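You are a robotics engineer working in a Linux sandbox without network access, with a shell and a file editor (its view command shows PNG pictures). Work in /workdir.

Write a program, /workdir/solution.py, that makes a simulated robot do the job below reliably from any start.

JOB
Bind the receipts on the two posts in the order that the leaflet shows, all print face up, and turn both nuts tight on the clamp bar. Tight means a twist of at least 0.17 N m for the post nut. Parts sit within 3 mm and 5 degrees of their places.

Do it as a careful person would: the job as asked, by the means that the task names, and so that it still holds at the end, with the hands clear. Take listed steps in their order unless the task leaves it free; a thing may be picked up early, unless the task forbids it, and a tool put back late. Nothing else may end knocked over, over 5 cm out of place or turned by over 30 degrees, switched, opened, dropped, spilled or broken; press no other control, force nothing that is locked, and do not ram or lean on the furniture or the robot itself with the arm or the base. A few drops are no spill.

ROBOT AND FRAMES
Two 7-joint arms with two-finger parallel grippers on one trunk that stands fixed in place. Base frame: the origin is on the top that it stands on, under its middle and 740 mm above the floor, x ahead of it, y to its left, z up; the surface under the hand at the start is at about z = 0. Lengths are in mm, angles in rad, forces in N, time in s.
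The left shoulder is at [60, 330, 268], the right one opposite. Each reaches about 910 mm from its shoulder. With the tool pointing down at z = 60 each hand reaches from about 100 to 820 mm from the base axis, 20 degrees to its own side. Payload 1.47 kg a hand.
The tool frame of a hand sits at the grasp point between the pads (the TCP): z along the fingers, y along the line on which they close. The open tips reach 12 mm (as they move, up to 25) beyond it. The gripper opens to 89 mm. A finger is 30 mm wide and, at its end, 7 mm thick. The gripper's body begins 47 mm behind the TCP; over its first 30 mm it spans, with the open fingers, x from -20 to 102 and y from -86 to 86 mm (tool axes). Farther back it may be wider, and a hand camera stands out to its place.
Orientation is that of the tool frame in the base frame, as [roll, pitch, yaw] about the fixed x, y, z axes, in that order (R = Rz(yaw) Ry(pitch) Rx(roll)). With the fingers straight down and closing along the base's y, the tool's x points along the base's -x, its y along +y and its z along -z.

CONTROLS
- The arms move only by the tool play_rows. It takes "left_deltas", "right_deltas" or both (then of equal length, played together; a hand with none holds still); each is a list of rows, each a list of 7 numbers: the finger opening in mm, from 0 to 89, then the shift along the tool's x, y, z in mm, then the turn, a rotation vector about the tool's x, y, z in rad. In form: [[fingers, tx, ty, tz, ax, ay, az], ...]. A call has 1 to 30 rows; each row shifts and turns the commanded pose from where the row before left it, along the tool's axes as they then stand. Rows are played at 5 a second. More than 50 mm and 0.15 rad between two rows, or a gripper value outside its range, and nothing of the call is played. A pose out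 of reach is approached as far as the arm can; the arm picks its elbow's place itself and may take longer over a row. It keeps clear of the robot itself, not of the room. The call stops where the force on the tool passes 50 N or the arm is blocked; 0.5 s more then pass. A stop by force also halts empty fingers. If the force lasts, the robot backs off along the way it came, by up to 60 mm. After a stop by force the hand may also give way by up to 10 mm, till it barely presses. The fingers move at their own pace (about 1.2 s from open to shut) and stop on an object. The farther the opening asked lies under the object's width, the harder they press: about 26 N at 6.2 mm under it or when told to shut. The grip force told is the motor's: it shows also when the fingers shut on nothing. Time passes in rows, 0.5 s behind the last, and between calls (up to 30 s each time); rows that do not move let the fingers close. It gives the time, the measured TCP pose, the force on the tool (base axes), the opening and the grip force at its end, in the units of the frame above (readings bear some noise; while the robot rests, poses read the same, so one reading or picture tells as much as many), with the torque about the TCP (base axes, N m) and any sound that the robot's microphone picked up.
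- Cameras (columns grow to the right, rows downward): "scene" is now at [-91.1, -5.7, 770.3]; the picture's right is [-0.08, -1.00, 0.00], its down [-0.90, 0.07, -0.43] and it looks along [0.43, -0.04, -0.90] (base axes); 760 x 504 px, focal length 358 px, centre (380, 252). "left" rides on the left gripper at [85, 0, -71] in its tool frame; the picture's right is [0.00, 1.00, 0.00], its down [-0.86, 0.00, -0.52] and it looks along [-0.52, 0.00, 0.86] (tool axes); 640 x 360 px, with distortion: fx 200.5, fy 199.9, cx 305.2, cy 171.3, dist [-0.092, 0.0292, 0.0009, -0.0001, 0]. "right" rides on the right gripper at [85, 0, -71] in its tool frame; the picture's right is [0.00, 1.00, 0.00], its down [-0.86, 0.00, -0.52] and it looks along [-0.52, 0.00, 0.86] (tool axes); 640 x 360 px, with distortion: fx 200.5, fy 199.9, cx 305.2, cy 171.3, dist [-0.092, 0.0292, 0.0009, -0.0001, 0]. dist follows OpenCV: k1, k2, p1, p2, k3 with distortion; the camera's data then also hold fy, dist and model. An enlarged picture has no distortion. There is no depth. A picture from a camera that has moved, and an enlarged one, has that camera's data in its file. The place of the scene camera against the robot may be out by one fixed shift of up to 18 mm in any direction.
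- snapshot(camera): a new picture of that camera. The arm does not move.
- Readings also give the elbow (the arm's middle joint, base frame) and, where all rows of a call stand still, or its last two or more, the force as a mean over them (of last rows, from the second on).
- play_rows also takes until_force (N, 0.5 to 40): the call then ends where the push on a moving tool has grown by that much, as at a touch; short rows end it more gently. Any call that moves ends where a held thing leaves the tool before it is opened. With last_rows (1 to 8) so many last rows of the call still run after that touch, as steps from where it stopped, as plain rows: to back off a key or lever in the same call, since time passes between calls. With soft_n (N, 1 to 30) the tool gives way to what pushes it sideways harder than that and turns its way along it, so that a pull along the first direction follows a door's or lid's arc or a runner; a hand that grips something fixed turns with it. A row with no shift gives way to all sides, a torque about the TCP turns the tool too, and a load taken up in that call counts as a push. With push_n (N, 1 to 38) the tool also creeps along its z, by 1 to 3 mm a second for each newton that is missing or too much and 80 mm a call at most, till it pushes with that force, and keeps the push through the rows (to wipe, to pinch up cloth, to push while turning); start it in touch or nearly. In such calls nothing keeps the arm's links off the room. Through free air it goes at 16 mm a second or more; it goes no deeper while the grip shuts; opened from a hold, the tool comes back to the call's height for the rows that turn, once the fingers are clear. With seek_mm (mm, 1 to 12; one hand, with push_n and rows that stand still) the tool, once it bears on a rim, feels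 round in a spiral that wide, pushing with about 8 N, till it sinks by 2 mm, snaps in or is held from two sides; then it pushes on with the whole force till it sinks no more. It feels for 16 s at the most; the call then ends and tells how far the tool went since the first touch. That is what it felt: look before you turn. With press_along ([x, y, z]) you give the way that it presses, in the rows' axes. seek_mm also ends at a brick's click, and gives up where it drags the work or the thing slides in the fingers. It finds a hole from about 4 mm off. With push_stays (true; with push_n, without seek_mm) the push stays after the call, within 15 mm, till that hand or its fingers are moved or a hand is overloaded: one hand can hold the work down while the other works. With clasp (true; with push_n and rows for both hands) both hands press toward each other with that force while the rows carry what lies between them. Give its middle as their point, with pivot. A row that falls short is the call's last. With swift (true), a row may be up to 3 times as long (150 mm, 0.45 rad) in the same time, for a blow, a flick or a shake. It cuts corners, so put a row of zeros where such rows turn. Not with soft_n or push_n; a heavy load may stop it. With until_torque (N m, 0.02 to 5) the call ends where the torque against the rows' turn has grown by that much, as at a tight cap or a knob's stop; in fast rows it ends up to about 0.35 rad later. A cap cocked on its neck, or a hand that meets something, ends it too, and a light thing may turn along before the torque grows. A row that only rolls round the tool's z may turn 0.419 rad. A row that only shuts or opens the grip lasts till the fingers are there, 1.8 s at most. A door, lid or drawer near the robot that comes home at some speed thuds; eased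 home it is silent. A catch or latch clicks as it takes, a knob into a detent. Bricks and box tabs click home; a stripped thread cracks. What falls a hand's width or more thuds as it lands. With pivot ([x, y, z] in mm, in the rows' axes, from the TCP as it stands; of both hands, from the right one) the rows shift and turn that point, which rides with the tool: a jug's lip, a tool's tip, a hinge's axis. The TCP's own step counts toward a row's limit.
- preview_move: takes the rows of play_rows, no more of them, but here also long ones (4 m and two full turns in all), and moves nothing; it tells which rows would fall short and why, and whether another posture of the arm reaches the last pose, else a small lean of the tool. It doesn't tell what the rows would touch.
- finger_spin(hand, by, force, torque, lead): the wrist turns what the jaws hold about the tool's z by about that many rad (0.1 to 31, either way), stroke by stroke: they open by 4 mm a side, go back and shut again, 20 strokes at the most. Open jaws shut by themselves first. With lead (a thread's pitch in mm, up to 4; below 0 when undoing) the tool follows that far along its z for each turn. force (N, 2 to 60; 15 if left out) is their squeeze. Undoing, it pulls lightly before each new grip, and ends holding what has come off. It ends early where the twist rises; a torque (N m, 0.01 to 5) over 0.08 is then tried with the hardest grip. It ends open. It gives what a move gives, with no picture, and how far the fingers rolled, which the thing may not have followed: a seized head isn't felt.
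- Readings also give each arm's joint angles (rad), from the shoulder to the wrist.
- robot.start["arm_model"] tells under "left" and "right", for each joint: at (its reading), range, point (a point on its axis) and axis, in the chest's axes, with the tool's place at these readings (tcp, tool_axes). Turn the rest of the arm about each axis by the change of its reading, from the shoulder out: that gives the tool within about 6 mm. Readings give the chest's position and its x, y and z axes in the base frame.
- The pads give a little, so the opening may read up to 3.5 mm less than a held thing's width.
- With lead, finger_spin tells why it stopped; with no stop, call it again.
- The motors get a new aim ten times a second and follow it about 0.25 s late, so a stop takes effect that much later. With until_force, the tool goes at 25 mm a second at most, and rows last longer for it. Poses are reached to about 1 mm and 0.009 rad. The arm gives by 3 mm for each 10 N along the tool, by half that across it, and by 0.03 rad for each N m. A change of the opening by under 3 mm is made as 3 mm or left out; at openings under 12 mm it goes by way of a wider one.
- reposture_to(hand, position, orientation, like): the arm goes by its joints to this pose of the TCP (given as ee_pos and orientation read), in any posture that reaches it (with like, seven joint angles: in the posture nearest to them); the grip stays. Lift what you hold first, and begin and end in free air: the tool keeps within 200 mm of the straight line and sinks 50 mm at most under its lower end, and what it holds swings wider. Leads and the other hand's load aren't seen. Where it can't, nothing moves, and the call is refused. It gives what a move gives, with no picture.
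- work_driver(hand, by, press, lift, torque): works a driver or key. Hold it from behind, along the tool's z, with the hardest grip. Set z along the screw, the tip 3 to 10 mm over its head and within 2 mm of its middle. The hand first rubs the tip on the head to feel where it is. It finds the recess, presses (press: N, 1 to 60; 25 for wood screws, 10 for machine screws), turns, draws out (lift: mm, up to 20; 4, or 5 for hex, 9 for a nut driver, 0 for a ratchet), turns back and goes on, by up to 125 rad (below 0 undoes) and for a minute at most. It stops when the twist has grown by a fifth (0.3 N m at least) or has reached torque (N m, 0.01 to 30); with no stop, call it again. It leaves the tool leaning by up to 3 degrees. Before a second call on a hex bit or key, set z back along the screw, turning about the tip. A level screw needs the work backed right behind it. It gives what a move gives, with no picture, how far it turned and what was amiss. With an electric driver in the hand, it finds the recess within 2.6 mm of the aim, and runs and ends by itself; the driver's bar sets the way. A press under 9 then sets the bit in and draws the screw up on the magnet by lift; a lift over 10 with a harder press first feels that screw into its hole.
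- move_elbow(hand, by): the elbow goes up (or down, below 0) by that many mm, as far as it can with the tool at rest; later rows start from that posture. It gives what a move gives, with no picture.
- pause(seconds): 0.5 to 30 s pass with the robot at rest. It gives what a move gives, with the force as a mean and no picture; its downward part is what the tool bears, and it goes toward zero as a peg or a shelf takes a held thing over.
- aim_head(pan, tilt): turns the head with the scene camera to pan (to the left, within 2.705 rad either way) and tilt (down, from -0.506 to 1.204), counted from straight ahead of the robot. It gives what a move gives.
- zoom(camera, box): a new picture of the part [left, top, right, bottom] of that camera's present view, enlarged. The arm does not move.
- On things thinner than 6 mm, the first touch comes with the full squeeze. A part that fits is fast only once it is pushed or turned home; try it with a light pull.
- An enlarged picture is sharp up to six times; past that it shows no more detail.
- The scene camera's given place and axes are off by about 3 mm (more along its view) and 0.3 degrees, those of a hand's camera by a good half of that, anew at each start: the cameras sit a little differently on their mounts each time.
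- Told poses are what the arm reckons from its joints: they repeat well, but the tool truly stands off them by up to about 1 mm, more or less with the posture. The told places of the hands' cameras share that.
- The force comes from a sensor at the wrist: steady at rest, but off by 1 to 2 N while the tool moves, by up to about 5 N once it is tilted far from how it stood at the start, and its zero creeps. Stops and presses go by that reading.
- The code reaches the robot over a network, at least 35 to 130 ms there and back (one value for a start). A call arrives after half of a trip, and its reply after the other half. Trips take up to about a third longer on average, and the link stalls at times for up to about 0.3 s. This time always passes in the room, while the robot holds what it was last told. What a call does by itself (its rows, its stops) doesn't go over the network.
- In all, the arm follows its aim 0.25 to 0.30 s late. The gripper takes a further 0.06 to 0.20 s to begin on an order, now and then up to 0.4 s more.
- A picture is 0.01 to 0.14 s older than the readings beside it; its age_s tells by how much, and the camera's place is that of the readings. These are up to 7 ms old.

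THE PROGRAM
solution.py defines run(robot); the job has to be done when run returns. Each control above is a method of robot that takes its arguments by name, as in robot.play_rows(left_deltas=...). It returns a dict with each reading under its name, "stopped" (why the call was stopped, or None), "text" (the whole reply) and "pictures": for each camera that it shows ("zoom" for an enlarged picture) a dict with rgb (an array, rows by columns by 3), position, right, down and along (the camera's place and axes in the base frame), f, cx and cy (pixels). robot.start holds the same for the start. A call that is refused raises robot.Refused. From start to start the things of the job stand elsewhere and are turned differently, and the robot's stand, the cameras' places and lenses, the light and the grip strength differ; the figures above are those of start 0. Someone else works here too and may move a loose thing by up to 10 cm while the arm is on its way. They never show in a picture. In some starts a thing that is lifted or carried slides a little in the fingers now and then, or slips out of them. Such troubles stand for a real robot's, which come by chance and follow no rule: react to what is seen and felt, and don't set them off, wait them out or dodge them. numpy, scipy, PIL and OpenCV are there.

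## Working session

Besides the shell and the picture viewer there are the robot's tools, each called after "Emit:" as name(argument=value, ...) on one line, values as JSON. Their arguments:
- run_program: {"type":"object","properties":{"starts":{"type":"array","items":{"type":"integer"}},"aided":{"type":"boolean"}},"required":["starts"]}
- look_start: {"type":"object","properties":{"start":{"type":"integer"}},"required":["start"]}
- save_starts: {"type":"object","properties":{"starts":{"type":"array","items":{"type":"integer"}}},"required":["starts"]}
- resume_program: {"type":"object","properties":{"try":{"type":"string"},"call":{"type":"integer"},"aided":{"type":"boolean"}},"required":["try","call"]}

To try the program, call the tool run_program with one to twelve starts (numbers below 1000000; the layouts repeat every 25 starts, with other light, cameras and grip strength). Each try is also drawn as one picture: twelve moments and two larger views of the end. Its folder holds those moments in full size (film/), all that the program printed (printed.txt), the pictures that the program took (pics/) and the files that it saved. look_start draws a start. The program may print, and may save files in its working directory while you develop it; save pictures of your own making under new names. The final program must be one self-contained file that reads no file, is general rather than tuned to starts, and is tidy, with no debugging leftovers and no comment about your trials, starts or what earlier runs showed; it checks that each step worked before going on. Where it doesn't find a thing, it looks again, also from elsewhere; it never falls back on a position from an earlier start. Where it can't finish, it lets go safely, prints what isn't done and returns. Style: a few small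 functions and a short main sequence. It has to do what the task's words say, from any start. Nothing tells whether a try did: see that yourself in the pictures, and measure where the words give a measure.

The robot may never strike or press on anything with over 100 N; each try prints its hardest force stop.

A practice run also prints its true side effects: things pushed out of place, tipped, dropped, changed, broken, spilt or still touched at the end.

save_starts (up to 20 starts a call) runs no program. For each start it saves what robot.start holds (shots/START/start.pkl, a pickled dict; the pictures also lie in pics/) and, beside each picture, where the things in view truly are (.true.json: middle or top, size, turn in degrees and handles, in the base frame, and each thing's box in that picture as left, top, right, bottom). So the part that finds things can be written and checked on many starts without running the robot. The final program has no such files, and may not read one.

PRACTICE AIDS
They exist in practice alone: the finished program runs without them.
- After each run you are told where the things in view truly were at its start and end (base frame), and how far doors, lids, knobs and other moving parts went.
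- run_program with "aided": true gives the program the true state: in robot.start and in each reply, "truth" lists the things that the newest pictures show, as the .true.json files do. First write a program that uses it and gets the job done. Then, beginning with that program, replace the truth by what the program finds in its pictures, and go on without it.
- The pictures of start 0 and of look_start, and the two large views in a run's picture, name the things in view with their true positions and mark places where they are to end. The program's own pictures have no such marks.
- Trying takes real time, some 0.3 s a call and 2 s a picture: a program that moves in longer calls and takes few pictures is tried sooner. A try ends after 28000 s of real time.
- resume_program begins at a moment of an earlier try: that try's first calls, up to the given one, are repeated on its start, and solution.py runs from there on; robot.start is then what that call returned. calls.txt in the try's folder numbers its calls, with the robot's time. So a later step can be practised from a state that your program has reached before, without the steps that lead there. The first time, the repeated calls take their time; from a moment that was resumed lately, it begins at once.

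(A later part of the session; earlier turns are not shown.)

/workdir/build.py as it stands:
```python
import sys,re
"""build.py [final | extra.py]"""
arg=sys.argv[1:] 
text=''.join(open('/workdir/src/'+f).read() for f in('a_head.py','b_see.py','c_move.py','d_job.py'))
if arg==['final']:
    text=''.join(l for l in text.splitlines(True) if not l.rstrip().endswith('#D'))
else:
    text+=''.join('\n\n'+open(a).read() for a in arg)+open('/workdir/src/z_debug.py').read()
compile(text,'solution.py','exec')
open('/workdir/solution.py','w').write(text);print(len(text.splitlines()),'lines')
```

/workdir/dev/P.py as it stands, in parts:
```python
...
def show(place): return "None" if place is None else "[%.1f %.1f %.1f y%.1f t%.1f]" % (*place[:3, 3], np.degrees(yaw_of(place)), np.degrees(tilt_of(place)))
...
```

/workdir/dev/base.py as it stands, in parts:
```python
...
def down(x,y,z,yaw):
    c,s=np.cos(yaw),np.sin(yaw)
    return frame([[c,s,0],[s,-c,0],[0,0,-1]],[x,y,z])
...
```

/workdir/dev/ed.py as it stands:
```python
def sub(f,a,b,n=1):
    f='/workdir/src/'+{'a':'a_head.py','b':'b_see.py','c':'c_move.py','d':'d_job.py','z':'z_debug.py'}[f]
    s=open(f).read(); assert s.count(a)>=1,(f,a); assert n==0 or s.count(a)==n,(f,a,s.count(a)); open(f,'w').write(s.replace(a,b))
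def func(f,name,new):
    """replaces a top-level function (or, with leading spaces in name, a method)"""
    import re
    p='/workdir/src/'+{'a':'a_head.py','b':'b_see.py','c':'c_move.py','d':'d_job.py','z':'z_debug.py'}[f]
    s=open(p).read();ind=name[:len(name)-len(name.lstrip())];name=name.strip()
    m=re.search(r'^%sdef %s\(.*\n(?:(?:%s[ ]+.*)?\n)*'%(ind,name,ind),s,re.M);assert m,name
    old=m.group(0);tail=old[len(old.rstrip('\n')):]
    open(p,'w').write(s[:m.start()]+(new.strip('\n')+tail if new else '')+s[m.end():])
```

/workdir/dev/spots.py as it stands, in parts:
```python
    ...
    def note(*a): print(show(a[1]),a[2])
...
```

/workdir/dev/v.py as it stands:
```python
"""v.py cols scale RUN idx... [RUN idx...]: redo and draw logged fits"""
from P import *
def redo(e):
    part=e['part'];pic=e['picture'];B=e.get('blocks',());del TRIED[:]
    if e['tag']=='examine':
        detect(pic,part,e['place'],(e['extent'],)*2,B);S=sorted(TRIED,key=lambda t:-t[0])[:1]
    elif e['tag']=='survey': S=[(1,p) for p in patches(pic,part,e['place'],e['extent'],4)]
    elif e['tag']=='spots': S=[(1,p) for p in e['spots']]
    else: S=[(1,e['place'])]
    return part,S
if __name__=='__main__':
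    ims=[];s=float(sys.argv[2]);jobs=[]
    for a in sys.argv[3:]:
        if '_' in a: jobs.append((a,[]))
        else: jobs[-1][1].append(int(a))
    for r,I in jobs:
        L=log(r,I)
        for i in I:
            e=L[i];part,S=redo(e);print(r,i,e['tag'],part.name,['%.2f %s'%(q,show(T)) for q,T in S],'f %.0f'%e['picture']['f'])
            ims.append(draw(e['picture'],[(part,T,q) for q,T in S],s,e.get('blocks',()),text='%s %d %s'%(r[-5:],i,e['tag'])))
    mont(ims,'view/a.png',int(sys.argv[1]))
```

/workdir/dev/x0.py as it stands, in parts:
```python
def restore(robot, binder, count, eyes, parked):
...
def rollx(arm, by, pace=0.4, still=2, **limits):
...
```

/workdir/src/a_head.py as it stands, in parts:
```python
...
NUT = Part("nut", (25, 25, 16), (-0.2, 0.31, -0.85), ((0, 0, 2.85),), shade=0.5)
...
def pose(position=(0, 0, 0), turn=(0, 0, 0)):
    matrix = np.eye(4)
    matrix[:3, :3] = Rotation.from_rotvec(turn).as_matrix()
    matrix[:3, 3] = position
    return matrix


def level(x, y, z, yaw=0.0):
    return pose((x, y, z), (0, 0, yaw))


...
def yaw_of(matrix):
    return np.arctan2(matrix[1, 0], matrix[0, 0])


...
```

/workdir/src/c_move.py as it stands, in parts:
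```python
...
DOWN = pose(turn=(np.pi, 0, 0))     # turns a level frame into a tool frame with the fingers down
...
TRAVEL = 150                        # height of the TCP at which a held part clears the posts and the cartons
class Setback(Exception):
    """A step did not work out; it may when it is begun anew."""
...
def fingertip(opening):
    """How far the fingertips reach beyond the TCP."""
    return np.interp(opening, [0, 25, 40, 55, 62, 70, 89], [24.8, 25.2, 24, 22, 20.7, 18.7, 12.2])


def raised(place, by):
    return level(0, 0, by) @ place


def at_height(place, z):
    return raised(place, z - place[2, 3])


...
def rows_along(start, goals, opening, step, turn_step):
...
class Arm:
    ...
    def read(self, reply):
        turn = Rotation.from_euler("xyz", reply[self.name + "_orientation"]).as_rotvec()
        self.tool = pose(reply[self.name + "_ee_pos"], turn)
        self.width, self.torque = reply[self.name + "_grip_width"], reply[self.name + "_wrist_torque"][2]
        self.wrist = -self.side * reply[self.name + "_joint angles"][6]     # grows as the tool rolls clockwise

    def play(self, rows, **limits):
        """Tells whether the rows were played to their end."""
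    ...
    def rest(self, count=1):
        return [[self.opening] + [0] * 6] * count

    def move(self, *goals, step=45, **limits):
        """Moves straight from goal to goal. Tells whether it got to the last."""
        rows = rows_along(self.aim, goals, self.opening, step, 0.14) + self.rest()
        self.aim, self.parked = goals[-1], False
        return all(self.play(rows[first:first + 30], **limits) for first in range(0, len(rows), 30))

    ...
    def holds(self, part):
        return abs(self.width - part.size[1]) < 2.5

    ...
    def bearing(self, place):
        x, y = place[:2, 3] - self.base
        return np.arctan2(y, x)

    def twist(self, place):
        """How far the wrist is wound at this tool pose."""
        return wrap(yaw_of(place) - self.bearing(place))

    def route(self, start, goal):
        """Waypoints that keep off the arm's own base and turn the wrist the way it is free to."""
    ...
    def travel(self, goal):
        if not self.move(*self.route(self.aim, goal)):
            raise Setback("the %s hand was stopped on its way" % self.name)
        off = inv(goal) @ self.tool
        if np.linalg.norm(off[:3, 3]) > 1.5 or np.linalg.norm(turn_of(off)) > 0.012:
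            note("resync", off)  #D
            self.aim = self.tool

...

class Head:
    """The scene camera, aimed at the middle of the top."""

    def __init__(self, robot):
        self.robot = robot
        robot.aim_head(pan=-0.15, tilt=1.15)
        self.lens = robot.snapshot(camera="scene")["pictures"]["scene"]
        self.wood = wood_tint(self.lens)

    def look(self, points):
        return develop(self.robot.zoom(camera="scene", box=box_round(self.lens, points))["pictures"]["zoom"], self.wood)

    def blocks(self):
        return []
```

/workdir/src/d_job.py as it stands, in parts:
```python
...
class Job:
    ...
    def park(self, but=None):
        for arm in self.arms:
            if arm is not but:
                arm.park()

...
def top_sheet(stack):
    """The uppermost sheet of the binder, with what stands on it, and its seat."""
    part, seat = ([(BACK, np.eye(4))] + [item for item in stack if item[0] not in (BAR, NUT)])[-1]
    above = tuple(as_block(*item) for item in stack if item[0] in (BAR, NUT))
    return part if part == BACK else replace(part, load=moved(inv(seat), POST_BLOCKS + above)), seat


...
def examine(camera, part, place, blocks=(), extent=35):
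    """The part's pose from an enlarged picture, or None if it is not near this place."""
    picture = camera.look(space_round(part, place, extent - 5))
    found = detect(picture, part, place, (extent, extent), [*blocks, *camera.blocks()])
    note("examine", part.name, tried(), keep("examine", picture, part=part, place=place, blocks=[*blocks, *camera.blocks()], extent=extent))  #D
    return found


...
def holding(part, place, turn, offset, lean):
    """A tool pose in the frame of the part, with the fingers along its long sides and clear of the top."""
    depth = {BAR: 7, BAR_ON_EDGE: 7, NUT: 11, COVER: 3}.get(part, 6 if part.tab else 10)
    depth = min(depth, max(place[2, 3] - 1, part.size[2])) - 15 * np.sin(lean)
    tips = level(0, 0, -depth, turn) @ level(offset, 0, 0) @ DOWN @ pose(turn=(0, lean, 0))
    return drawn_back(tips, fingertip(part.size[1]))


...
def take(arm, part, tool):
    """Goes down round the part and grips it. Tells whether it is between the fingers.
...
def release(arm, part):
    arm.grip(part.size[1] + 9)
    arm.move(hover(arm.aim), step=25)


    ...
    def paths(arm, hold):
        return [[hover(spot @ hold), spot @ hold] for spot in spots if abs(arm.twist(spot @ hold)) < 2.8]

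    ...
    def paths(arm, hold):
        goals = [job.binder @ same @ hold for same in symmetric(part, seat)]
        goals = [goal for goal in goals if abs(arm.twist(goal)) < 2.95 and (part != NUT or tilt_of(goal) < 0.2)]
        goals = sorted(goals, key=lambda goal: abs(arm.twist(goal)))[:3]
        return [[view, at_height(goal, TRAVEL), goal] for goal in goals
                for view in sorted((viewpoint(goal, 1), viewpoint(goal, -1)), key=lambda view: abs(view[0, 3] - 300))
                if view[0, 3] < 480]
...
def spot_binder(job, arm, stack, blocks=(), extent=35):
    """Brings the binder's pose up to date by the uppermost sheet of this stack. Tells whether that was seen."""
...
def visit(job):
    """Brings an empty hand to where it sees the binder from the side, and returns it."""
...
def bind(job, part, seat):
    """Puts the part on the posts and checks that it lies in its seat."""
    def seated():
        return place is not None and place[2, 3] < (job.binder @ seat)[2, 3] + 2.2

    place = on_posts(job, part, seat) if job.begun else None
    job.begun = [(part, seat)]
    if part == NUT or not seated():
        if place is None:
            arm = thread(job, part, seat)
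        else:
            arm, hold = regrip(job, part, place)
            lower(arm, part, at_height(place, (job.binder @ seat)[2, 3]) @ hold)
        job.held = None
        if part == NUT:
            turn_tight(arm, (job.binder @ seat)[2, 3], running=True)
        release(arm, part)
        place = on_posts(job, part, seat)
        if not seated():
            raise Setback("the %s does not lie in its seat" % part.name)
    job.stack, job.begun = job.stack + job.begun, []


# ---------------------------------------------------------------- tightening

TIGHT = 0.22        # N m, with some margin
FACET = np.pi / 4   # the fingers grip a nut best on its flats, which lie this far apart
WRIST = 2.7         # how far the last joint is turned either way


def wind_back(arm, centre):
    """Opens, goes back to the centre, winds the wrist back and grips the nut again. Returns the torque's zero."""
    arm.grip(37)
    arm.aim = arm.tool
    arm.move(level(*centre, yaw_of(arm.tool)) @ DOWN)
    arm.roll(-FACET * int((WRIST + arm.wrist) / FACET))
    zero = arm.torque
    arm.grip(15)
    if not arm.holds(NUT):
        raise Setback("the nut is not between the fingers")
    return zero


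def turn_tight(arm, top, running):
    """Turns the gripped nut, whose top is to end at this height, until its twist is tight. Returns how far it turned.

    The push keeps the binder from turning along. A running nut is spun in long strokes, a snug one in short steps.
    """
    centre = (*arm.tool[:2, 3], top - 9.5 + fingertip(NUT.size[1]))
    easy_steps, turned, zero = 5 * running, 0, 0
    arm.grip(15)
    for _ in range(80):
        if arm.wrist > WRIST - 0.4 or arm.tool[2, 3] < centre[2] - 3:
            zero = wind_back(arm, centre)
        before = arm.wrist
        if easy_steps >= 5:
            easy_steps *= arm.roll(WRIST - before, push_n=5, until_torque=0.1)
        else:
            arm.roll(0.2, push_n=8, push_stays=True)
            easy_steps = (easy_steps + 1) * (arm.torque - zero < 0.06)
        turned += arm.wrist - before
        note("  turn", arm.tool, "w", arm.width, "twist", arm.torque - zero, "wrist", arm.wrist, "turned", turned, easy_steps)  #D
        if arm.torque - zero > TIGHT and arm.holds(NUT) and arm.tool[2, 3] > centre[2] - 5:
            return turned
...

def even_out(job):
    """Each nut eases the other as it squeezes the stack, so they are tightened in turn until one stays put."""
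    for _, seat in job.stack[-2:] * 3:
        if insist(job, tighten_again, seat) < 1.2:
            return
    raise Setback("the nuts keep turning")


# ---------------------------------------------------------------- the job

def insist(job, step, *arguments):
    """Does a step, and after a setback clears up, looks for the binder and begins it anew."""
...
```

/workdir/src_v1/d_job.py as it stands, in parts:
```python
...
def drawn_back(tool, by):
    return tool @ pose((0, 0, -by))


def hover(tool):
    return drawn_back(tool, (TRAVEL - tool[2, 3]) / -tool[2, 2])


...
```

```bash
cd /workdir; grep -E '\*\*|==| G ' runs/028_start24/printed.txt | cut -c1-150
```

```text
 972 #9 [367.5 -251.9 103.7 y-36.9 t0.2] w 23.20 G 21.90 F [3.1, -3.9, 4.3] T [-0.2, 0.19, 0.08] wr 0.82 |  | []
 985 #15 [366.3 -249.1 103.0 y101.1 t0.3] w 23.20 G 17.90 F [1.7, 0.2, 0.4] T [-0.07, 0.01, -0.07] wr -1.46 | stopped in row 17 (right hand): the torq
 985 #15    ** limit 0.20 push 6 start 0.00 rolled 0.69 rest -0.06 stopped True
 992 #21 [366.6 -251.6 105.6 y144.1 t0.2] w 23.20 G 17.50 F [-1.0, -0.4, 2.3] T [0.07, 0.02, -0.1] wr -2.17 | stopped in row 3 (right hand): the torqu
 992 #21    ** limit 0.20 push 6 start 0.02 rolled 0.04 rest -0.09 stopped True
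 997 #26 == 0.2 [332.6 -266.0 9.0 y-0.7 t0.0]
1020 #40 [366.8 -251.9 105.4 y117.2 t0.2] w 24.50 G 19.80 F [1.4, -0.6, 0.3] T [0.04, 0.14, -0.05] wr -1.73 | stopped in row 8 (right hand): the torqu
1020 #40    ** limit 0.25 push 6 start 0.02 rolled 0.28 rest -0.03 stopped True
1034 #46 [367.0 -251.7 102.6 y95.5 t0.1] w 23.20 G 20.20 F [1.7, -0.1, 0.1] T [-0.03, 0.27, -0.07] wr -1.37 | stopped in row 26 (right hand): the torq
1034 #46    ** limit 0.25 push 6 start 0.04 rolled 1.11 rest -0.06 stopped True
1039 #51 == 0.25 [331.7 -266.3 9.0 y-1.5 t0.0]
1064 #65 [366.7 -251.5 102.7 y55.7 t0.1] w 23.20 G 20.40 F [-1.5, 0.0, 4.9] T [0.02, 0.16, 0.08] wr -0.74 |  | []
1064 #65    ** limit 0.30 push 6 start 0.03 rolled 1.27 rest 0.09 stopped False
1072 #71 [365.9 -250.1 105.1 y142.2 t0.2] w 23.20 G 17.60 F [0.9, -0.1, 0.9] T [-0.03, 0.19, -0.11] wr -2.16 | stopped in row 3 (right hand): the torq
1072 #71    ** limit 0.30 push 10 start 0.03 rolled 0.06 rest -0.10 stopped True
1079 #76 == 0.3 [331.8 -265.8 9.0 y-1.5 t0.0]
1105 #90 [367.3 -250.1 103.1 y56.6 t0.4] w 24.50 G 19.60 F [-1.5, 1.5, 4.5] T [0.07, 0.13, 0.1] wr -0.80 |  | []
1105 #90    ** limit 0.35 push 6 start 0.01 rolled 1.27 rest 0.11 stopped False
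1121 #96 [368.0 -250.2 99.6 y71.9 t0.1] w 24.80 G 19.70 F [-1.0, -0.6, 2.1] T [-0.01, 0.05, -0.03] wr -1.05 | stopped in row 28 (right hand): the torq
1121 #96    ** limit 0.35 push 10 start 0.05 rolled 1.24 rest -0.02 stopped True
1127 #101 == 0.35 [330.1 -263.5 9.0 y-13.0 t0.0]
1143 #114 [369.2 -246.7 104.8 y121.0 t0.0] w 24.50 G 20.50 F [1.0, -0.3, 0.4] T [0.0, 0.11, -0.09] wr -1.85 | stopped in row 2 (right hand): the torqu
1143 #114    ** limit 0.15 push 0 start 0.02 rolled 0.01 rest -0.07 stopped True
1150 #119 == free 0.15 [331.9 -255.4 9.0 y-12.6 t0.0]
1166 #132 [368.8 -246.6 105.4 y122.1 t0.4] w 24.50 G 19.50 F [1.2, 0.4, 1.0] T [-0.04, 0.02, -0.07] wr -1.90 | stopped in row 2 (right hand): the torq
1166 #132    ** limit 0.20 push 0 start 0.01 rolled 0.01 rest -0.05 stopped True
1174 #137 == free 0.20 [331.6 -255.2 9.0 y-12.1 t0.0]
1190 #150 [369.1 -246.8 105.3 y121.5 t0.3] w 24.50 G 19.80 F [0.3, -0.6, 0.7] T [-0.02, 0.07, -0.09] wr -1.94 | stopped in row 2 (right hand): the tor
1190 #150    ** limit 0.25 push 0 start 0.03 rolled 0.03 rest -0.08 stopped True
1197 #155 == free 0.25 [331.7 -254.9 9.0 y-12.1 t0.0]
```

```bash
cd /workdir && for r in 026_start1 026_start2 026_start24 024_start1 024_start2 024_start4 024_start0 025_start0; do python - $r <<'E'
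import sys,re
out='';last=0
for l in open('/workdir/runs/%s/printed.txt'%sys.argv[1]):
    m=re.search(r'turn \[\S+ \S+ (\S+) .* w (\S+) twist (\S+) .*turned (\S+)',l)
    if m:
        z,w,t,a=map(float,m.groups())
        if a<last: out+='\n  NEXT'
        last=a
        if a>33: out+=' %.1f:%.2f%s'%(a,t,'*' if w>23.7 else '')
print(sys.argv[1],out)
E
done
```

```text
026_start1  35.8:0.03 36.8:0.01 37.0:0.05 37.1:0.06 37.4:0.06 37.5:0.08 37.8:0.03 38.0:0.07 38.1:0.08 38.4:0.08 38.5:0.10 38.8:0.11 38.9:0.10 39.1:0.11 39.4:0.11 39.5:0.11 39.8:0.11 40.0:0.13 40.2:0.12 40.4:0.14 40.5:0.12 40.7:0.14 41.0:0.15 41.1:0.14 41.3:0.26*
  NEXT 33.2:0.00 35.2:-0.04 35.4:0.03 35.6:0.04 35.8:0.04 36.0:0.03 36.1:0.04 36.2:-0.05 36.4:0.05 36.6:0.06 36.8:0.05 37.0:0.07 37.2:0.06 37.4:0.06 37.5:0.07 37.7:0.09 37.9:0.13 38.1:0.11 38.3:0.08 38.5:0.09 38.6:0.17 38.8:0.10 39.0:0.10 39.2:0.27
026_start2  34.5:-0.01 35.2:-0.07 35.4:0.05 35.6:0.05 35.8:0.06 36.0:0.05 36.2:0.12 36.4:0.09 36.6:0.14 36.8:0.13 36.9:0.12 37.1:0.15 37.3:0.13 37.5:0.12 37.7:0.13 37.9:0.13 38.1:0.16 38.3:0.18 38.5:0.17 38.7:0.16 38.9:0.13 39.0:0.16 39.2:0.16 39.4:0.23*
026_start24  33.1:0.13 33.2:0.12 33.4:0.14 33.6:0.14 33.8:0.14 33.9:0.15 34.1:0.14 34.3:0.16 34.5:0.14 34.6:0.16* 34.8:0.14* 35.0:0.04* 35.1:-0.01 35.3:0.17 35.5:0.17 35.6:0.15* 35.8:0.13* 36.0:0.06* 36.2:-0.02 36.3:0.14 36.5:0.11 36.7:0.31*
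  NEXT 33.1:0.04 34.8:-0.03 35.0:0.05 35.1:0.05 35.3:0.06 35.5:0.06 35.7:0.06 35.9:0.08 36.1:0.06 36.3:0.08 36.5:0.10 36.6:0.12 36.8:0.11 37.0:0.09 37.2:0.10 37.4:0.09 37.6:0.14 37.8:0.13 37.9:0.14 38.1:0.18 38.3:0.12 38.5:0.12 38.7:0.14* 38.9:0.10* 39.1:0.04* 39.3:-0.03 39.4:0.15 39.6:0.17 39.8:0.14* 40.0:0.12* 40.2:0.07* 40.4:-0.02 40.6:0.17 40.8:0.16* 41.0:0.12* 41.1:0.02* 41.3:0.08 41.5:0.14* 41.7:0.13* 41.9:0.08* 42.1:-0.02* 42.3:0.18 42.5:0.13* 42.7:0.05* 42.8:-0.04* 43.0:0.09 43.2:0.13 43.4:0.23*
024_start1 
024_start2 
024_start4 
  NEXT
  NEXT
  NEXT
  NEXT
  NEXT
024_start0  33.8:0.03 34.3:-0.02 34.5:0.05 34.7:0.07 34.9:0.07 35.1:0.07 35.2:0.08 35.4:0.09 35.6:0.09 35.8:0.09 36.0:0.08 36.2:0.11 36.4:0.11 36.6:0.08 36.8:0.10 36.9:0.10 37.1:0.10 37.3:0.10 37.5:0.11 37.7:0.10 37.9:0.12 38.0:0.13 38.2:0.11 38.4:0.12 38.6:0.13 38.8:0.13 39.0:0.12 39.2:0.30*
025_start0 
```

```bash
cd /workdir && cp -r src src_v2 && cd dev && python - <<'E'
from ed import *
s=open('/workdir/src/d_job.py').read()
a=s.index('# ---------------------------------------------------------------- tightening')
b=s.index('# ---------------------------------------------------------------- the job')
s=s[:a]+'''# ---------------------------------------------------------------- tightening

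TIGHT = 0.21        # N m, with some margin
FACET = np.pi / 4   # the fingers grip a nut best on its flats, which lie this far apart
WRIST = 2.7         # how far the last joint is turned either way


def wind_back(arm, centre, facets):
    """Opens, goes back to the centre, winds the wrist back and grips the nut again. Returns the torque's zero."""
    arm.grip(37)
    arm.aim = arm.tool
    arm.move(level(*centre, yaw_of(arm.tool)) @ DOWN)
    arm.roll(-FACET * facets)
    zero = arm.torque
    arm.grip(15)
    if not arm.holds(NUT):
        raise Setback("the nut is not between the fingers")
    return zero


def run_down(arm, top):
    """Spins the gripped nut, whose top is to end at this height, in long strokes until it is snug."""
    centre = (*arm.tool[:2, 3], top - 9.5 + fingertip(NUT.size[1]))
    for stroke in range(16):
        if stroke or arm.wrist > 1:
            wind_back(arm, centre, int((WRIST + arm.wrist) / FACET))
        free = arm.roll(WRIST - arm.wrist, push_n=5, until_torque=0.1)
        note("  run", arm.tool, "w", arm.width, "wrist", arm.wrist)  #D
        if not free:
            return
    raise Setback("the nut does not get snug")


def stances(job, seat):
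    """Ways for one hand to press on the far end of the cover while the other turns this nut, the plainest first."""
    way, cover, found = -np.sign(seat[0, 3]), top_sheet(job.stack)[1], []
    for holder, turner in itertools.permutations(job.arms):
        for swing, roll in itertools.product((0, -0.6, 0.6, -1.2), (-np.pi / 2, np.pi / 2)):
            slant = level(55 * way, -13, 0, np.arctan2(np.sin(swing), way * np.cos(swing))) @ pose(turn=(0, 0.6, 0))
            press = drawn_back(job.binder @ cover @ slant @ level(0, 0, 0, roll) @ DOWN, fingertip(0))
            nut, wrist = job.binder @ seat, drawn_back(press, 270)
            grips = [level(*nut[:3, 3], turner.bearing(nut) + twist) @ holding(NUT, nut, 0, 0, 0) for twist in (-1.6, 0, 1.6)]
            grip = min(grips, key=lambda tool: tool[:2, 0] @ (wrist - nut)[:2, 3])
            reaches = [np.linalg.norm(place[:2, 3] - arm.base) for arm, place in ((holder, wrist), (turner, nut))]
            if abs(holder.twist(press)) < 2.8 and min(reaches) > 190 and wrist[0, 3] < 540:
                found.append((sum(reaches) + 60 * abs(swing) + 20 * abs(holder.twist(press)), holder, press, turner, grip))
    return [stance[1:] for stance in sorted(found, key=lambda stance: stance[0])]


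def hold_down(job, seat):
    """Presses the binder onto the top, so that it cannot turn along. Returns the free hand and its pose at the nut."""
    job.park()
    for holder, press, turner, grip in stances(job, seat):
        swept = [grip @ pose(turn=(0, 0, way * FACET)) for way in (-1, 1)]
        if reach_together({holder: [at_height(press, TRAVEL), press], turner: [hover(grip), *swept]}):
            note("stance", holder.name, press, grip)  #D
            holder.opening = 0
            holder.travel(at_height(press, TRAVEL))
            holder.move(raised(press, 15))
            if holder.move(raised(press, -5), step=5, until_force=3):
                raise Setback("the cover is not where it was seen")
            holder.play(holder.rest(5), push_n=12, push_stays=True, press_along=(-holder.aim[2, :3]).tolist())
            return turner, grip
    raise Setback("the hands cannot both get at the binder")


def turn_tight(arm):
    """Turns the gripped nut in short steps until its twist, read at rest, is tight. Returns how far it turned."""
    centre = arm.tool[:3, 3]
    for step in range(120):
        if step % 8 == 0:
            zero = wind_back(arm, centre, 2 if step else 1)
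        arm.roll(FACET / 4)
        note("  turn", arm.tool, "w", arm.width, "twist", arm.torque - zero, "wrist", arm.wrist, "turned", (step + 1) * FACET / 4)  #D
        if arm.torque - zero > TIGHT and arm.holds(NUT):
            return step * FACET / 4
    raise Setback("the nut does not get tight")


def tighten(job, seat):
    """Tightens a nut that is down. Returns how far it turned."""
    if not spot_binder(job, visit(job), job.stack):
        raise Setback("the binder has moved")
    arm, grip = hold_down(job, seat)
    arm.opening = 89
    arm.travel(hover(grip))
    place = examine(arm, NUT, job.binder @ seat)
    if place is None or not take(arm, NUT, level(*place[:2, 3], grip[2, 3], yaw_of(grip)) @ DOWN):
        raise Setback("the nut could not be gripped")
    turned = turn_tight(arm)
    release(arm, NUT)
    arm.park()
    job.park()
    return turned


def tighten_both(job):
    """Each nut eases the other as it squeezes the stack, so they are tightened in turn until one stays put."""
    for count, (_, seat) in enumerate(job.stack[-2:] * 4):
        if insist(job, tighten, seat) < 1.2 and count > 0:
            return
    raise Setback("the nuts keep turning")


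'''+s[b:]
open('/workdir/src/d_job.py','w').write(s)
sub('d','turn_tight(arm, (job.binder @ seat)[2, 3], running=True)','run_down(arm, (job.binder @ seat)[2, 3])')
sub('d','        even_out(job)','        tighten_both(job)')
func('c','    reaches','''
    def plan(self, path):
        """Long rows that travel to the path's first pose and go on along it."""
        return rows_along(self.aim, self.route(self.aim, path[0]) + path[1:], self.opening, 1000, 4)

    def reaches(self, path):
        return reach_together({self: path})
''')
sub('c','''class Head:''','''def reach_together(paths):
    """Whether these hands, one after the other, can each follow its path."""
    plans, deltas = {arm: arm.plan(path) for arm, path in paths.items()}, {}
    for arm in plans:
        deltas[arm.name + "_deltas"] = [row for mover, rows in plans.items()
                                        for row in (rows if mover is arm else arm.rest(len(rows)))]
    try:
        return "every row is in reach" in arm.robot.preview_move(**deltas)["text"]
    except arm.robot.Refused:
        return False


class Head:''')
E
cd .. && cat > dev/x5.py <<'E'
def run(robot):
    job = restore(robot, level(332.6, -266.0, 9, np.radians(-0.7)), 12, [(84.11, -1.72, -70.16), (83.63, -1.6, -69.59)], (False, True))
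    arm = job.arms[0]
    arm.wood = np.array([0.154, -0.283, 4.32])
    job.arms[1].wood = np.array([0.13, -0.258, 4.46])
    arm.opening = 15
    release(arm, NUT)
    global turn_tight, reach_together
    plain = reach_together

    def reach_together(paths):
        plans, deltas = {arm: arm.plan(path) for arm, path in paths.items()}, {}
        for arm in plans:
            deltas[arm.name + "_deltas"] = [row for mover, rows in plans.items() for row in (rows if mover is arm else arm.rest(len(rows)))]
        if len(paths) > 1:
            note("preview", [a.name for a in paths], [show(p[1]) for p in paths.values()], robot.preview_move(**deltas)["text"][:400])
        return plain(paths)

    def turn_tight(arm):
        centre = arm.tool[:3, 3]
        for step in range(count):
            if step % 8 == 0:
                zero = wind_back(arm, centre, 2 if step else 1)
                note("zero", zero)
            rollx(arm, FACET / 4, still=1 if step % 16 < 8 else 2)
        return 0

    for count, post in ((48, 1), (16, 0)):
        tighten(job, job.stack[10 + post][1])
    spot_binder(job, visit(job), job.stack)
    note(job.binder)
E
python build.py dev/x0.py dev/x5.py
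```

```text
1263 lines
```

Emit:
resume_program(try="026_start24", call=806)

```text
start 24: the program ran to its end; ended at 1165 s after 154 calls; force stops 0; side effects: none; picture: runs/029_start24/film.png
truly, at the start (base frame, mm): binder back middle [334.0, -267.0, 44.0], turned 0.0 degrees; receipt wad middle [382.0, -25.0, 6.0], turned -93.0 degrees; tab divider middle [267.0, -475.0, 13.0], turned -93.0 degrees; receipt wad middle [227.0, -72.0, 6.0], turned -104.0 degrees; tab divider middle [437.0, -484.0, 13.0], turned -93.0 degrees; receipt wad middle [483.0, -85.0, 6.0], turned -95.0 degrees; tab divider middle [182.0, -471.0, 13.0], turned -93.0 degrees; receipt wad middle [96.0, -169.0, 6.0], turned 147.0 degrees; tab divider middle [352.0, -480.0, 13.0], turned -93.0 degrees; binder cover middle [376.0, -453.0, 15.0], turned -139.0 degrees; clamp bar middle [395.0, -372.0, 9.0], turned -176.0 degrees; post nut middle [317.0, -160.0, 8.0], turned 167.0 degrees; post nut middle [378.0, -150.0, 8.0], turned 33.0 degrees; divider rest middle [310.0, -470.0, 6.0], turned -93.0 degrees; rubber band carton middle [532.0, 90.0, 13.0], turned -93.0 degrees; index tab carton middle [598.0, 50.0, 20.0], turned -86.0 degrees
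truly, at the end (base frame, mm): binder back middle [333.0, -266.0, 44.0], turned -1.0 degrees; receipt wad middle [328.0, -266.0, 15.0], turned -1.0 degrees; tab divider middle [335.0, -266.0, 22.0], turned -1.0 degrees; receipt wad middle [328.0, -266.0, 28.0], turned -1.0 degrees; tab divider middle [334.0, -266.0, 35.0], turned -1.0 degrees; receipt wad middle [327.0, -266.0, 42.0], turned -1.0 degrees; tab divider middle [334.0, -266.0, 48.0], turned -1.0 degrees; receipt wad middle [328.0, -266.0, 55.0], turned -1.0 degrees; tab divider middle [334.0, -266.0, 62.0], turned -1.0 degrees; binder cover middle [326.0, -266.0, 64.0], turned -2.0 degrees; clamp bar middle [328.0, -251.0, 70.0], turned 180.0 degrees; post nut middle [288.0, -250.0, 82.0], turned -59.0 degrees; post nut middle [368.0, -251.0, 83.0], turned -92.0 degrees; divider rest middle [310.0, -470.0, 6.0], turned -93.0 degrees; cover rest middle [475.0, -240.0, 6.0], turned -90.0 degrees; platen roller middle [239.0, 590.0, 19.0], turned -90.0 degrees
272.3 86.5 y-57.0 t34.4] [285.8 -249.1 105.2 y111.4 t0.0]
1108 #113   ! left [392.3 -271.8 89.5 y-57.2 t34.4] w 0.00 F [-1.0, -1.2, -0.1] stopped in row 5 (left hand): the force on the tool changed by as much as was asked; the c []
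1114 #116 examine nut ['0.65 [286.5 -250.1 91.0 y-1.6 t0.0]', '0.65 [286.5 -250.1 91.0 y-1.6 t0.0]'] 3
1120 #120 take nut [286.5 -250.1 105.2 y111.4 t0.0] short -1.30 [-0.31  0.52  0.  ] width 24.50
1125 #124 zero -0.01
1126 #125 [286.8 -250.0 104.9 y145.3 t0.3] w 23.20 G 17.50 F [1.0, 0.1, 0.2] T [0.05, 0.05, 0.03] wr -1.94 |  | []
1127 #126 [286.9 -249.9 104.9 y134.2 t0.4] w 24.50 G 21.40 F [0.5, 0.0, 0.8] T [-0.01, 0.17, 0.28] wr -1.77 |  | []
1128 #127 [286.7 -249.9 104.9 y122.7 t0.3] w 24.80 G 21.60 F [1.4, 0.6, 0.3] T [-0.01, 0.18, 0.17] wr -1.60 |  | []
1129 #128 [286.9 -250.1 105.0 y111.5 t0.2] w 24.50 G 21.60 F [0.2, 0.8, 0.8] T [0.05, 0.03, 0.04] wr -1.43 |  | []
1130 #129 [287.0 -250.0 105.0 y100.0 t0.2] w 23.20 G 21.70 F [0.0, 0.0, 0.7] T [0.09, 0.06, -0.02] wr -1.25 |  | []
1131 #130 [287.2 -250.4 104.9 y89.4 t0.3] w 24.50 G 21.40 F [1.2, 0.7, 0.5] T [0.03, 0.02, 0.26] wr -1.10 |  | []
1132 #131 [287.2 -250.5 104.8 y77.6 t0.3] w 24.80 G 21.70 F [0.8, 0.0, 0.9] T [-0.01, 0.17, 0.17] wr -0.92 |  | []
1133 #132 [287.2 -250.4 104.8 y66.4 t0.3] w 24.50 G 22.10 F [1.5, -0.8, 0.6] T [-0.06, 0.18, -0.01] wr -0.75 |  | []
1138 #136 zero -0.02
1140 #137 [286.5 -249.8 105.1 y145.0 t0.2] w 23.20 G 21.10 F [0.8, -0.5, 0.6] T [0.13, 0.08, -0.04] wr -1.93 |  | []
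1141 #138 [286.5 -249.6 105.1 y134.2 t0.1] w 24.50 G 22.30 F [1.0, 0.7, 0.4] T [-0.03, 0.2, 0.27] wr -1.77 |  | []
1142 #139 [286.7 -249.6 105.1 y122.7 t0.1] w 24.80 G 22.30 F [1.7, -0.3, 0.7] T [-0.01, 0.21, 0.09] wr -1.59 |  | []
1144 #140 [286.9 -249.7 105.2 y111.3 t0.2] w 24.50 G 22.10 F [0.7, 0.9, 0.4] T [0.03, 0.11, 0.09] wr -1.42 |  | []
1145 #141 [287.0 -249.8 105.2 y100.1 t0.2] w 23.20 G 21.20 F [0.8, 2.6, 0.6] T [0.05, 0.19, 0.03] wr -1.25 |  | []
1146 #142 [287.0 -250.0 105.2 y89.4 t0.3] w 24.50 G 21.80 F [1.6, 1.2, 0.6] T [0.05, 0.03, 0.28] wr -1.09 |  | []
1147 #143 [287.3 -249.8 105.0 y77.6 t0.1] w 24.80 G 21.90 F [0.9, -0.2, 0.9] T [0.04, 0.03, 0.2] wr -0.92 |  | []
1148 #144 [287.4 -249.7 105.0 y66.4 t0.3] w 24.80 G 22.00 F [3.6, 0.5, 0.6] T [0.0, 0.06, 0.1] wr -0.74 |  | []
1165 #154 examine cover ['0.98 [326.0 -265.5 65.5 y-1.7 t0.1]', '0.98 [326.0 -265.5 65.5 y-1.7 t0.1]'] 4
1165 #154 [332.0 -265.7 9.0 y-1.7 t0.0]
end: robot time 1165, calls 154, cpu 3
```

```bash
cd /workdir; sed -E 's/ G [0-9.]+//; s/\|  \| \[\]//' runs/029_start24/printed.txt | cut -c1-420
```

```text
 969 #8 resync [0.1 -0.6 1.9 y0.1 t0.3]
 969 #9 examine cover ['0.70 [325.5 -260.9 77.5 y179.1 t0.0]', '0.52 [325.6 -262.0 76.1 y178.8 t1.7]'] 0
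 975 #13 preview ['left', 'right'] ['[258.8 -265.0 86.5 y-125.3 t34.4]', '[365.7 -246.1 105.2 y60.4 t0.0]'] every row is in reach
 975 #14 stance left [258.8 -265.0 86.5 y-125.3 t34.4] [365.7 -246.1 105.2 y15.4 t0.0]
 983 #17   ! left [259.8 -263.7 99.8 y-125.4 t34.3] w 0.00 F [3.2, -0.7, -0.6] stopped in row 1 (left hand): the force on the tool changed by as much as was asked; the c []
 987 #20 examine nut ['0.81 [367.5 -251.3 92.1 y-0.9 t0.0]', '0.79 [367.5 -251.3 92.2 y-0.9 t0.0]'] 1
 995 #24 take nut [367.5 -251.3 105.2 y15.4 t0.0] short -0.40 [ 0.57  0.14 -0.6 ] width 24.80
 999 #28 zero -0.01
1000 #29 [367.8 -251.2 106.1 y49.0 t0.1] w 24.80 F [0.5, 0.8, 0.3] T [-0.01, 0.14, 0.01] wr -0.60 
1001 #30 [367.9 -251.3 106.1 y37.5 t0.0] w 24.80 F [0.9, -0.3, 0.7] T [0.01, 0.08, -0.02] wr -0.41 
1002 #31 [367.9 -251.4 106.1 y26.4 t0.0] w 24.80 F [0.8, -0.2, 0.4] T [0.01, 0.05, 0.02] wr -0.23 
1003 #32 [368.0 -251.5 106.0 y15.3 t0.0] w 24.80 F [1.6, -0.6, 0.2] T [0.0, 0.18, 0.01] wr -0.05 
1004 #33 [367.9 -251.4 106.2 y4.1 t0.0] w 24.80 F [0.7, -0.4, 0.6] T [0.0, 0.06, 0.01] wr 0.14 
1005 #34 [367.9 -251.5 106.2 y-7.2 t0.0] w 24.80 F [0.6, -0.4, 0.2] T [0.0, 0.08, 0.02] wr 0.32 
1006 #35 [367.9 -251.7 106.2 y-18.5 t0.0] w 24.80 F [-0.1, -0.3, 0.3] T [0.02, -0.01, 0.02] wr 0.51 
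1007 #36 [367.8 -251.8 106.1 y-30.0 t0.1] w 24.80 F [0.6, -0.4, 0.5] T [0.05, 0.07, 0.04] wr 0.69 
1012 #40 zero -0.01
1014 #41 [367.5 -251.2 105.4 y48.9 t0.4] w 24.80 F [-0.9, -0.3, 0.5] T [0.05, 0.01, 0.05] wr -0.60 
1015 #42 [367.6 -251.2 105.3 y38.0 t0.3] w 24.80 F [0.8, -0.4, 0.3] T [0.0, 0.1, 0.04] wr -0.42 
1016 #43 [367.7 -251.3 105.3 y26.7 t0.3] w 24.80 F [0.8, -0.5, 0.1] T [0.05, 0.09, 0.06] wr -0.23 
1017 #44 [367.8 -251.5 105.3 y15.3 t0.3] w 24.80 F [0.9, -0.8, 0.0] T [-0.01, 0.09, 0.03] wr -0.05 
1018 #45 [368.4 -251.6 105.4 y3.9 t0.3] w 23.60 F [1.5, -1.0, 0.2] T [0.06, 0.19, -0.04] wr 0.14 
1020 #46 [368.6 -252.0 105.4 y-7.4 t0.2] w 23.20 F [2.8, -4.0, 0.0] T [0.01, 0.01, 0.05] wr 0.32 
1021 #47 [368.4 -252.3 105.3 y-18.7 t0.2] w 23.20 F [2.8, -4.6, 0.4] T [0.1, -0.04, 0.04] wr 0.51 
1022 #48 [368.3 -252.5 105.3 y-29.7 t0.0] w 23.20 F [2.6, -4.7, 0.0] T [0.06, -0.11, 0.06] wr 0.69 
1028 #52 zero -0.01
1029 #53 [368.4 -250.1 106.3 y49.2 t0.1] w 23.20 F [3.6, -1.8, -0.1] T [0.08, 0.1, 0.13] wr -0.60 
1030 #54 [368.7 -250.3 106.3 y37.9 t0.1] w 23.20 F [3.3, -1.6, 0.3] T [-0.02, -0.12, 0.15] wr -0.41 
1031 #55 [368.9 -250.6 106.3 y26.7 t0.2] w 23.20 F [3.2, -4.6, 0.2] T [-0.05, -0.08, 0.12] wr -0.23 
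1032 #56 [369.1 -250.7 106.1 y15.9 t0.3] w 23.90 F [4.5, -4.6, -0.1] T [-0.03, 0.0, 0.31] wr -0.05 
1033 #57 [368.8 -251.6 106.0 y4.1 t0.1] w 24.80 F [4.1, -4.4, 0.2] T [-0.13, 0.08, 0.24] wr 0.14 
1034 #58 [368.1 -251.5 105.9 y-7.0 t0.3] w 24.80 F [2.2, -3.9, 0.1] T [-0.04, 0.08, 0.12] wr 0.33 
1035 #59 [367.7 -251.5 105.8 y-18.7 t0.4] w 23.60 F [0.9, -5.5, 1.3] T [-0.09, 0.11, 0.0] wr 0.52 
1036 #60 [367.7 -251.6 105.7 y-29.4 t0.4] w 23.90 F [1.1, -6.0, 0.9] T [-0.11, 0.1, 0.3] wr 0.70 
1042 #64 zero 0.00
1043 #65 [368.9 -249.7 106.3 y49.5 t0.3] w 24.80 F [2.6, -1.3, 0.2] T [0.0, 0.01, 0.19] wr -0.61 
1044 #66 [369.2 -250.0 106.4 y38.0 t0.3] w 24.80 F [4.6, -2.3, 0.1] T [-0.06, 0.01, 0.13] wr -0.43 
1045 #67 [369.1 -250.4 106.3 y26.3 t0.2] w 23.90 F [4.1, -3.6, 0.4] T [-0.02, 0.05, 0.03] wr -0.23 
1047 #68 [369.7 -250.5 106.3 y15.4 t0.3] w 23.60 F [5.4, -5.0, 0.5] T [-0.18, -0.03, 0.25] wr -0.04 
1048 #69 [369.3 -251.2 106.1 y4.5 t0.3] w 24.80 F [3.8, -5.5, 1.3] T [-0.15, 0.01, 0.25] wr 0.12 
1049 #70 [369.1 -251.4 106.0 y-7.0 t0.1] w 24.80 F [3.4, -6.4, -0.1] T [-0.13, 0.04, 0.17] wr 0.32 
1050 #71 [368.1 -251.5 106.2 y-18.6 t0.0] w 23.90 F [2.0, -6.2, 1.1] T [-0.06, 0.11, 0.04] wr 0.51 
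1052 #72 [367.8 -251.6 106.1 y-29.3 t0.0] w 23.60 F [0.9, -5.5, 1.1] T [-0.14, 0.04, 0.3] wr 0.68 
1057 #76 zero -0.01
1058 #77 [368.6 -249.0 105.9 y49.4 t0.1] w 24.80 F [2.2, -0.7, 0.1] T [-0.01, 0.05, 0.24] wr -0.60 
1059 #78 [369.6 -249.2 105.7 y37.9 t0.1] w 24.80 F [4.2, -1.1, 0.0] T [-0.02, -0.01, 0.14] wr -0.42 
1060 #79 [369.5 -249.8 105.7 y26.4 t0.1] w 23.90 F [3.4, -2.0, 0.1] T [-0.02, 0.04, 0.04] wr -0.23 
1061 #80 [370.1 -250.2 105.8 y15.6 t0.3] w 23.60 F [4.5, -4.2, 0.4] T [-0.02, -0.03, 0.27] wr -0.05 
1062 #81 [369.3 -250.9 106.0 y4.1 t0.3] w 24.80 F [4.4, -5.3, 0.1] T [-0.17, 0.0, 0.24] wr 0.14 
1063 #82 [369.2 -251.2 105.9 y-7.4 t0.1] w 24.80 F [3.1, -6.1, 0.3] T [-0.12, 0.03, 0.15] wr 0.33 
1064 #83 [368.3 -251.3 105.8 y-18.6 t0.1] w 23.90 F [1.1, -5.6, 1.1] T [-0.19, 0.12, 0.05] wr 0.51 
1065 #84 [367.9 -251.4 105.6 y-29.4 t0.2] w 23.60 F [-0.4, -5.7, 1.8] T [-0.14, 0.04, 0.28] wr 0.69 
1071 #88 zero -0.01
1072 #89 [368.6 -249.1 106.0 y49.2 t0.2] w 24.80 F [0.4, -2.5, 0.3] T [0.01, 0.06, 0.18] wr -0.61 
1073 #90 [369.4 -249.0 105.8 y38.1 t0.3] w 24.80 F [2.0, -0.4, 0.1] T [0.01, 0.08, 0.13] wr -0.42 
1074 #91 [369.3 -249.8 106.0 y26.8 t0.4] w 23.90 F [3.6, -1.9, 0.2] T [-0.05, 0.06, 0.05] wr -0.23 
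1075 #92 [370.0 -250.3 106.2 y15.6 t0.3] w 23.60 F [3.9, -3.6, 0.2] T [-0.13, 0.0, 0.31] wr -0.06 
1076 #93 [369.5 -250.9 106.2 y4.2 t0.4] w 24.80 F [2.5, -6.0, 0.1] T [-0.06, -0.02, 0.23] wr 0.13 
1078 #94 [369.5 -251.3 106.1 y-7.1 t0.3] w 24.80 F [3.4, -6.4, 0.0] T [-0.17, 0.04, 0.16] wr 0.31 
1079 #95 [368.4 -251.2 105.8 y-18.6 t0.4] w 23.90 F [1.8, -5.4, 1.1] T [-0.16, 0.11, 0.05] wr 0.50 
1080 #96 [367.9 -251.1 105.6 y-29.5 t0.2] w 23.60 F [0.8, -8.2, 1.6] T [-0.06, 0.05, 0.25] wr 0.69 
1097 #106 examine cover ['0.96 [325.3 -265.7 66.0 y-1.7 t0.9]', '0.96 [325.3 -265.7 66.0 y-1.7 t0.9]'] 2
1100 #109 preview ['left', 'right'] ['[391.8 -272.3 86.5 y-57.0 t34.4]', '[285.8 -249.1 105.2 y156.4 t0.0]'] every row is in reach
1100 #110 stance left [391.8 -272.3 86.5 y-57.0 t34.4] [285.8 -249.1 105.2 y111.4 t0.0]
1108 #113   ! left [392.3 -271.8 89.5 y-57.2 t34.4] w 0.00 F [-1.0, -1.2, -0.1] stopped in row 5 (left hand): the force on the tool changed by as much as was asked; the c []
1114 #116 examine nut ['0.65 [286.5 -250.1 91.0 y-1.6 t0.0]', '0.65 [286.5 -250.1 91.0 y-1.6 t0.0]'] 3
1120 #120 take nut [286.5 -250.1 105.2 y111.4 t0.0] short -1.30 [-0.31  0.52  0.  ] width 24.50
1125 #124 zero -0.01
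1126 #125 [286.8 -250.0 104.9 y145.3 t0.3] w 23.20 F [1.0, 0.1, 0.2] T [0.05, 0.05, 0.03] wr -1.94 
1127 #126 [286.9 -249.9 104.9 y134.2 t0.4] w 24.50 F [0.5, 0.0, 0.8] T [-0.01, 0.17, 0.28] wr -1.77 
1128 #127 [286.7 -249.9 104.9 y122.7 t0.3] w 24.80 F [1.4, 0.6, 0.3] T [-0.01, 0.18, 0.17] wr -1.60 
1129 #128 [286.9 -250.1 105.0 y111.5 t0.2] w 24.50 F [0.2, 0.8, 0.8] T [0.05, 0.03, 0.04] wr -1.43 
1130 #129 [287.0 -250.0 105.0 y100.0 t0.2] w 23.20 F [0.0, 0.0, 0.7] T [0.09, 0.06, -0.02] wr -1.25 
1131 #130 [287.2 -250.4 104.9 y89.4 t0.3] w 24.50 F [1.2, 0.7, 0.5] T [0.03, 0.02, 0.26] wr -1.10 
1132 #131 [287.2 -250.5 104.8 y77.6 t0.3] w 24.80 F [0.8, 0.0, 0.9] T [-0.01, 0.17, 0.17] wr -0.92 
1133 #132 [287.2 -250.4 104.8 y66.4 t0.3] w 24.50 F [1.5, -0.8, 0.6] T [-0.06, 0.18, -0.01] wr -0.75 
1138 #136 zero -0.02
1140 #137 [286.5 -249.8 105.1 y145.0 t0.2] w 23.20 F [0.8, -0.5, 0.6] T [0.13, 0.08, -0.04] wr -1.93 
1141 #138 [286.5 -249.6 105.1 y134.2 t0.1] w 24.50 F [1.0, 0.7, 0.4] T [-0.03, 0.2, 0.27] wr -1.77 
1142 #139 [286.7 -249.6 105.1 y122.7 t0.1] w 24.80 F [1.7, -0.3, 0.7] T [-0.01, 0.21, 0.09] wr -1.59 
1144 #140 [286.9 -249.7 105.2 y111.3 t0.2] w 24.50 F [0.7, 0.9, 0.4] T [0.03, 0.11, 0.09] wr -1.42 
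1145 #141 [287.0 -249.8 105.2 y100.1 t0.2] w 23.20 F [0.8, 2.6, 0.6] T [0.05, 0.19, 0.03] wr -1.25 
1146 #142 [287.0 -250.0 105.2 y89.4 t0.3] w 24.50 F [1.6, 1.2, 0.6] T [0.05, 0.03, 0.28] wr -1.09 
1147 #143 [287.3 -249.8 105.0 y77.6 t0.1] w 24.80 F [0.9, -0.2, 0.9] T [0.04, 0.03, 0.2] wr -0.92 
1148 #144 [287.4 -249.7 105.0 y66.4 t0.3] w 24.80 F [3.6, 0.5, 0.6] T [0.0, 0.06, 0.1] wr -0.74 
1165 #154 examine cover ['0.98 [326.0 -265.5 65.5 y-1.7 t0.1]', '0.98 [326.0 -265.5 65.5 y-1.7 t0.1]'] 4
1165 #154 [332.0 -265.7 9.0 y-1.7 t0.0]
end: robot time 1165, calls 154, cpu 3
```

```bash
cd /workdir && python dev/v.py 2 1 029_start24 0 2 028_start24 6 8
```

```text
029_start24 0 examine cover ['0.70 [325.5 -260.9 77.5 y179.1 t0.0]'] f 289
029_start24 2 examine cover ['0.96 [325.3 -265.7 66.0 y-1.7 t0.9]'] f 291
028_start24 6 examine cover ['0.81 [324.3 -262.2 67.8 y-13.0 t8.2]'] f 290
028_start24 8 examine cover ['0.72 [326.0 -254.0 60.4 y167.4 t9.9]'] f 290
```

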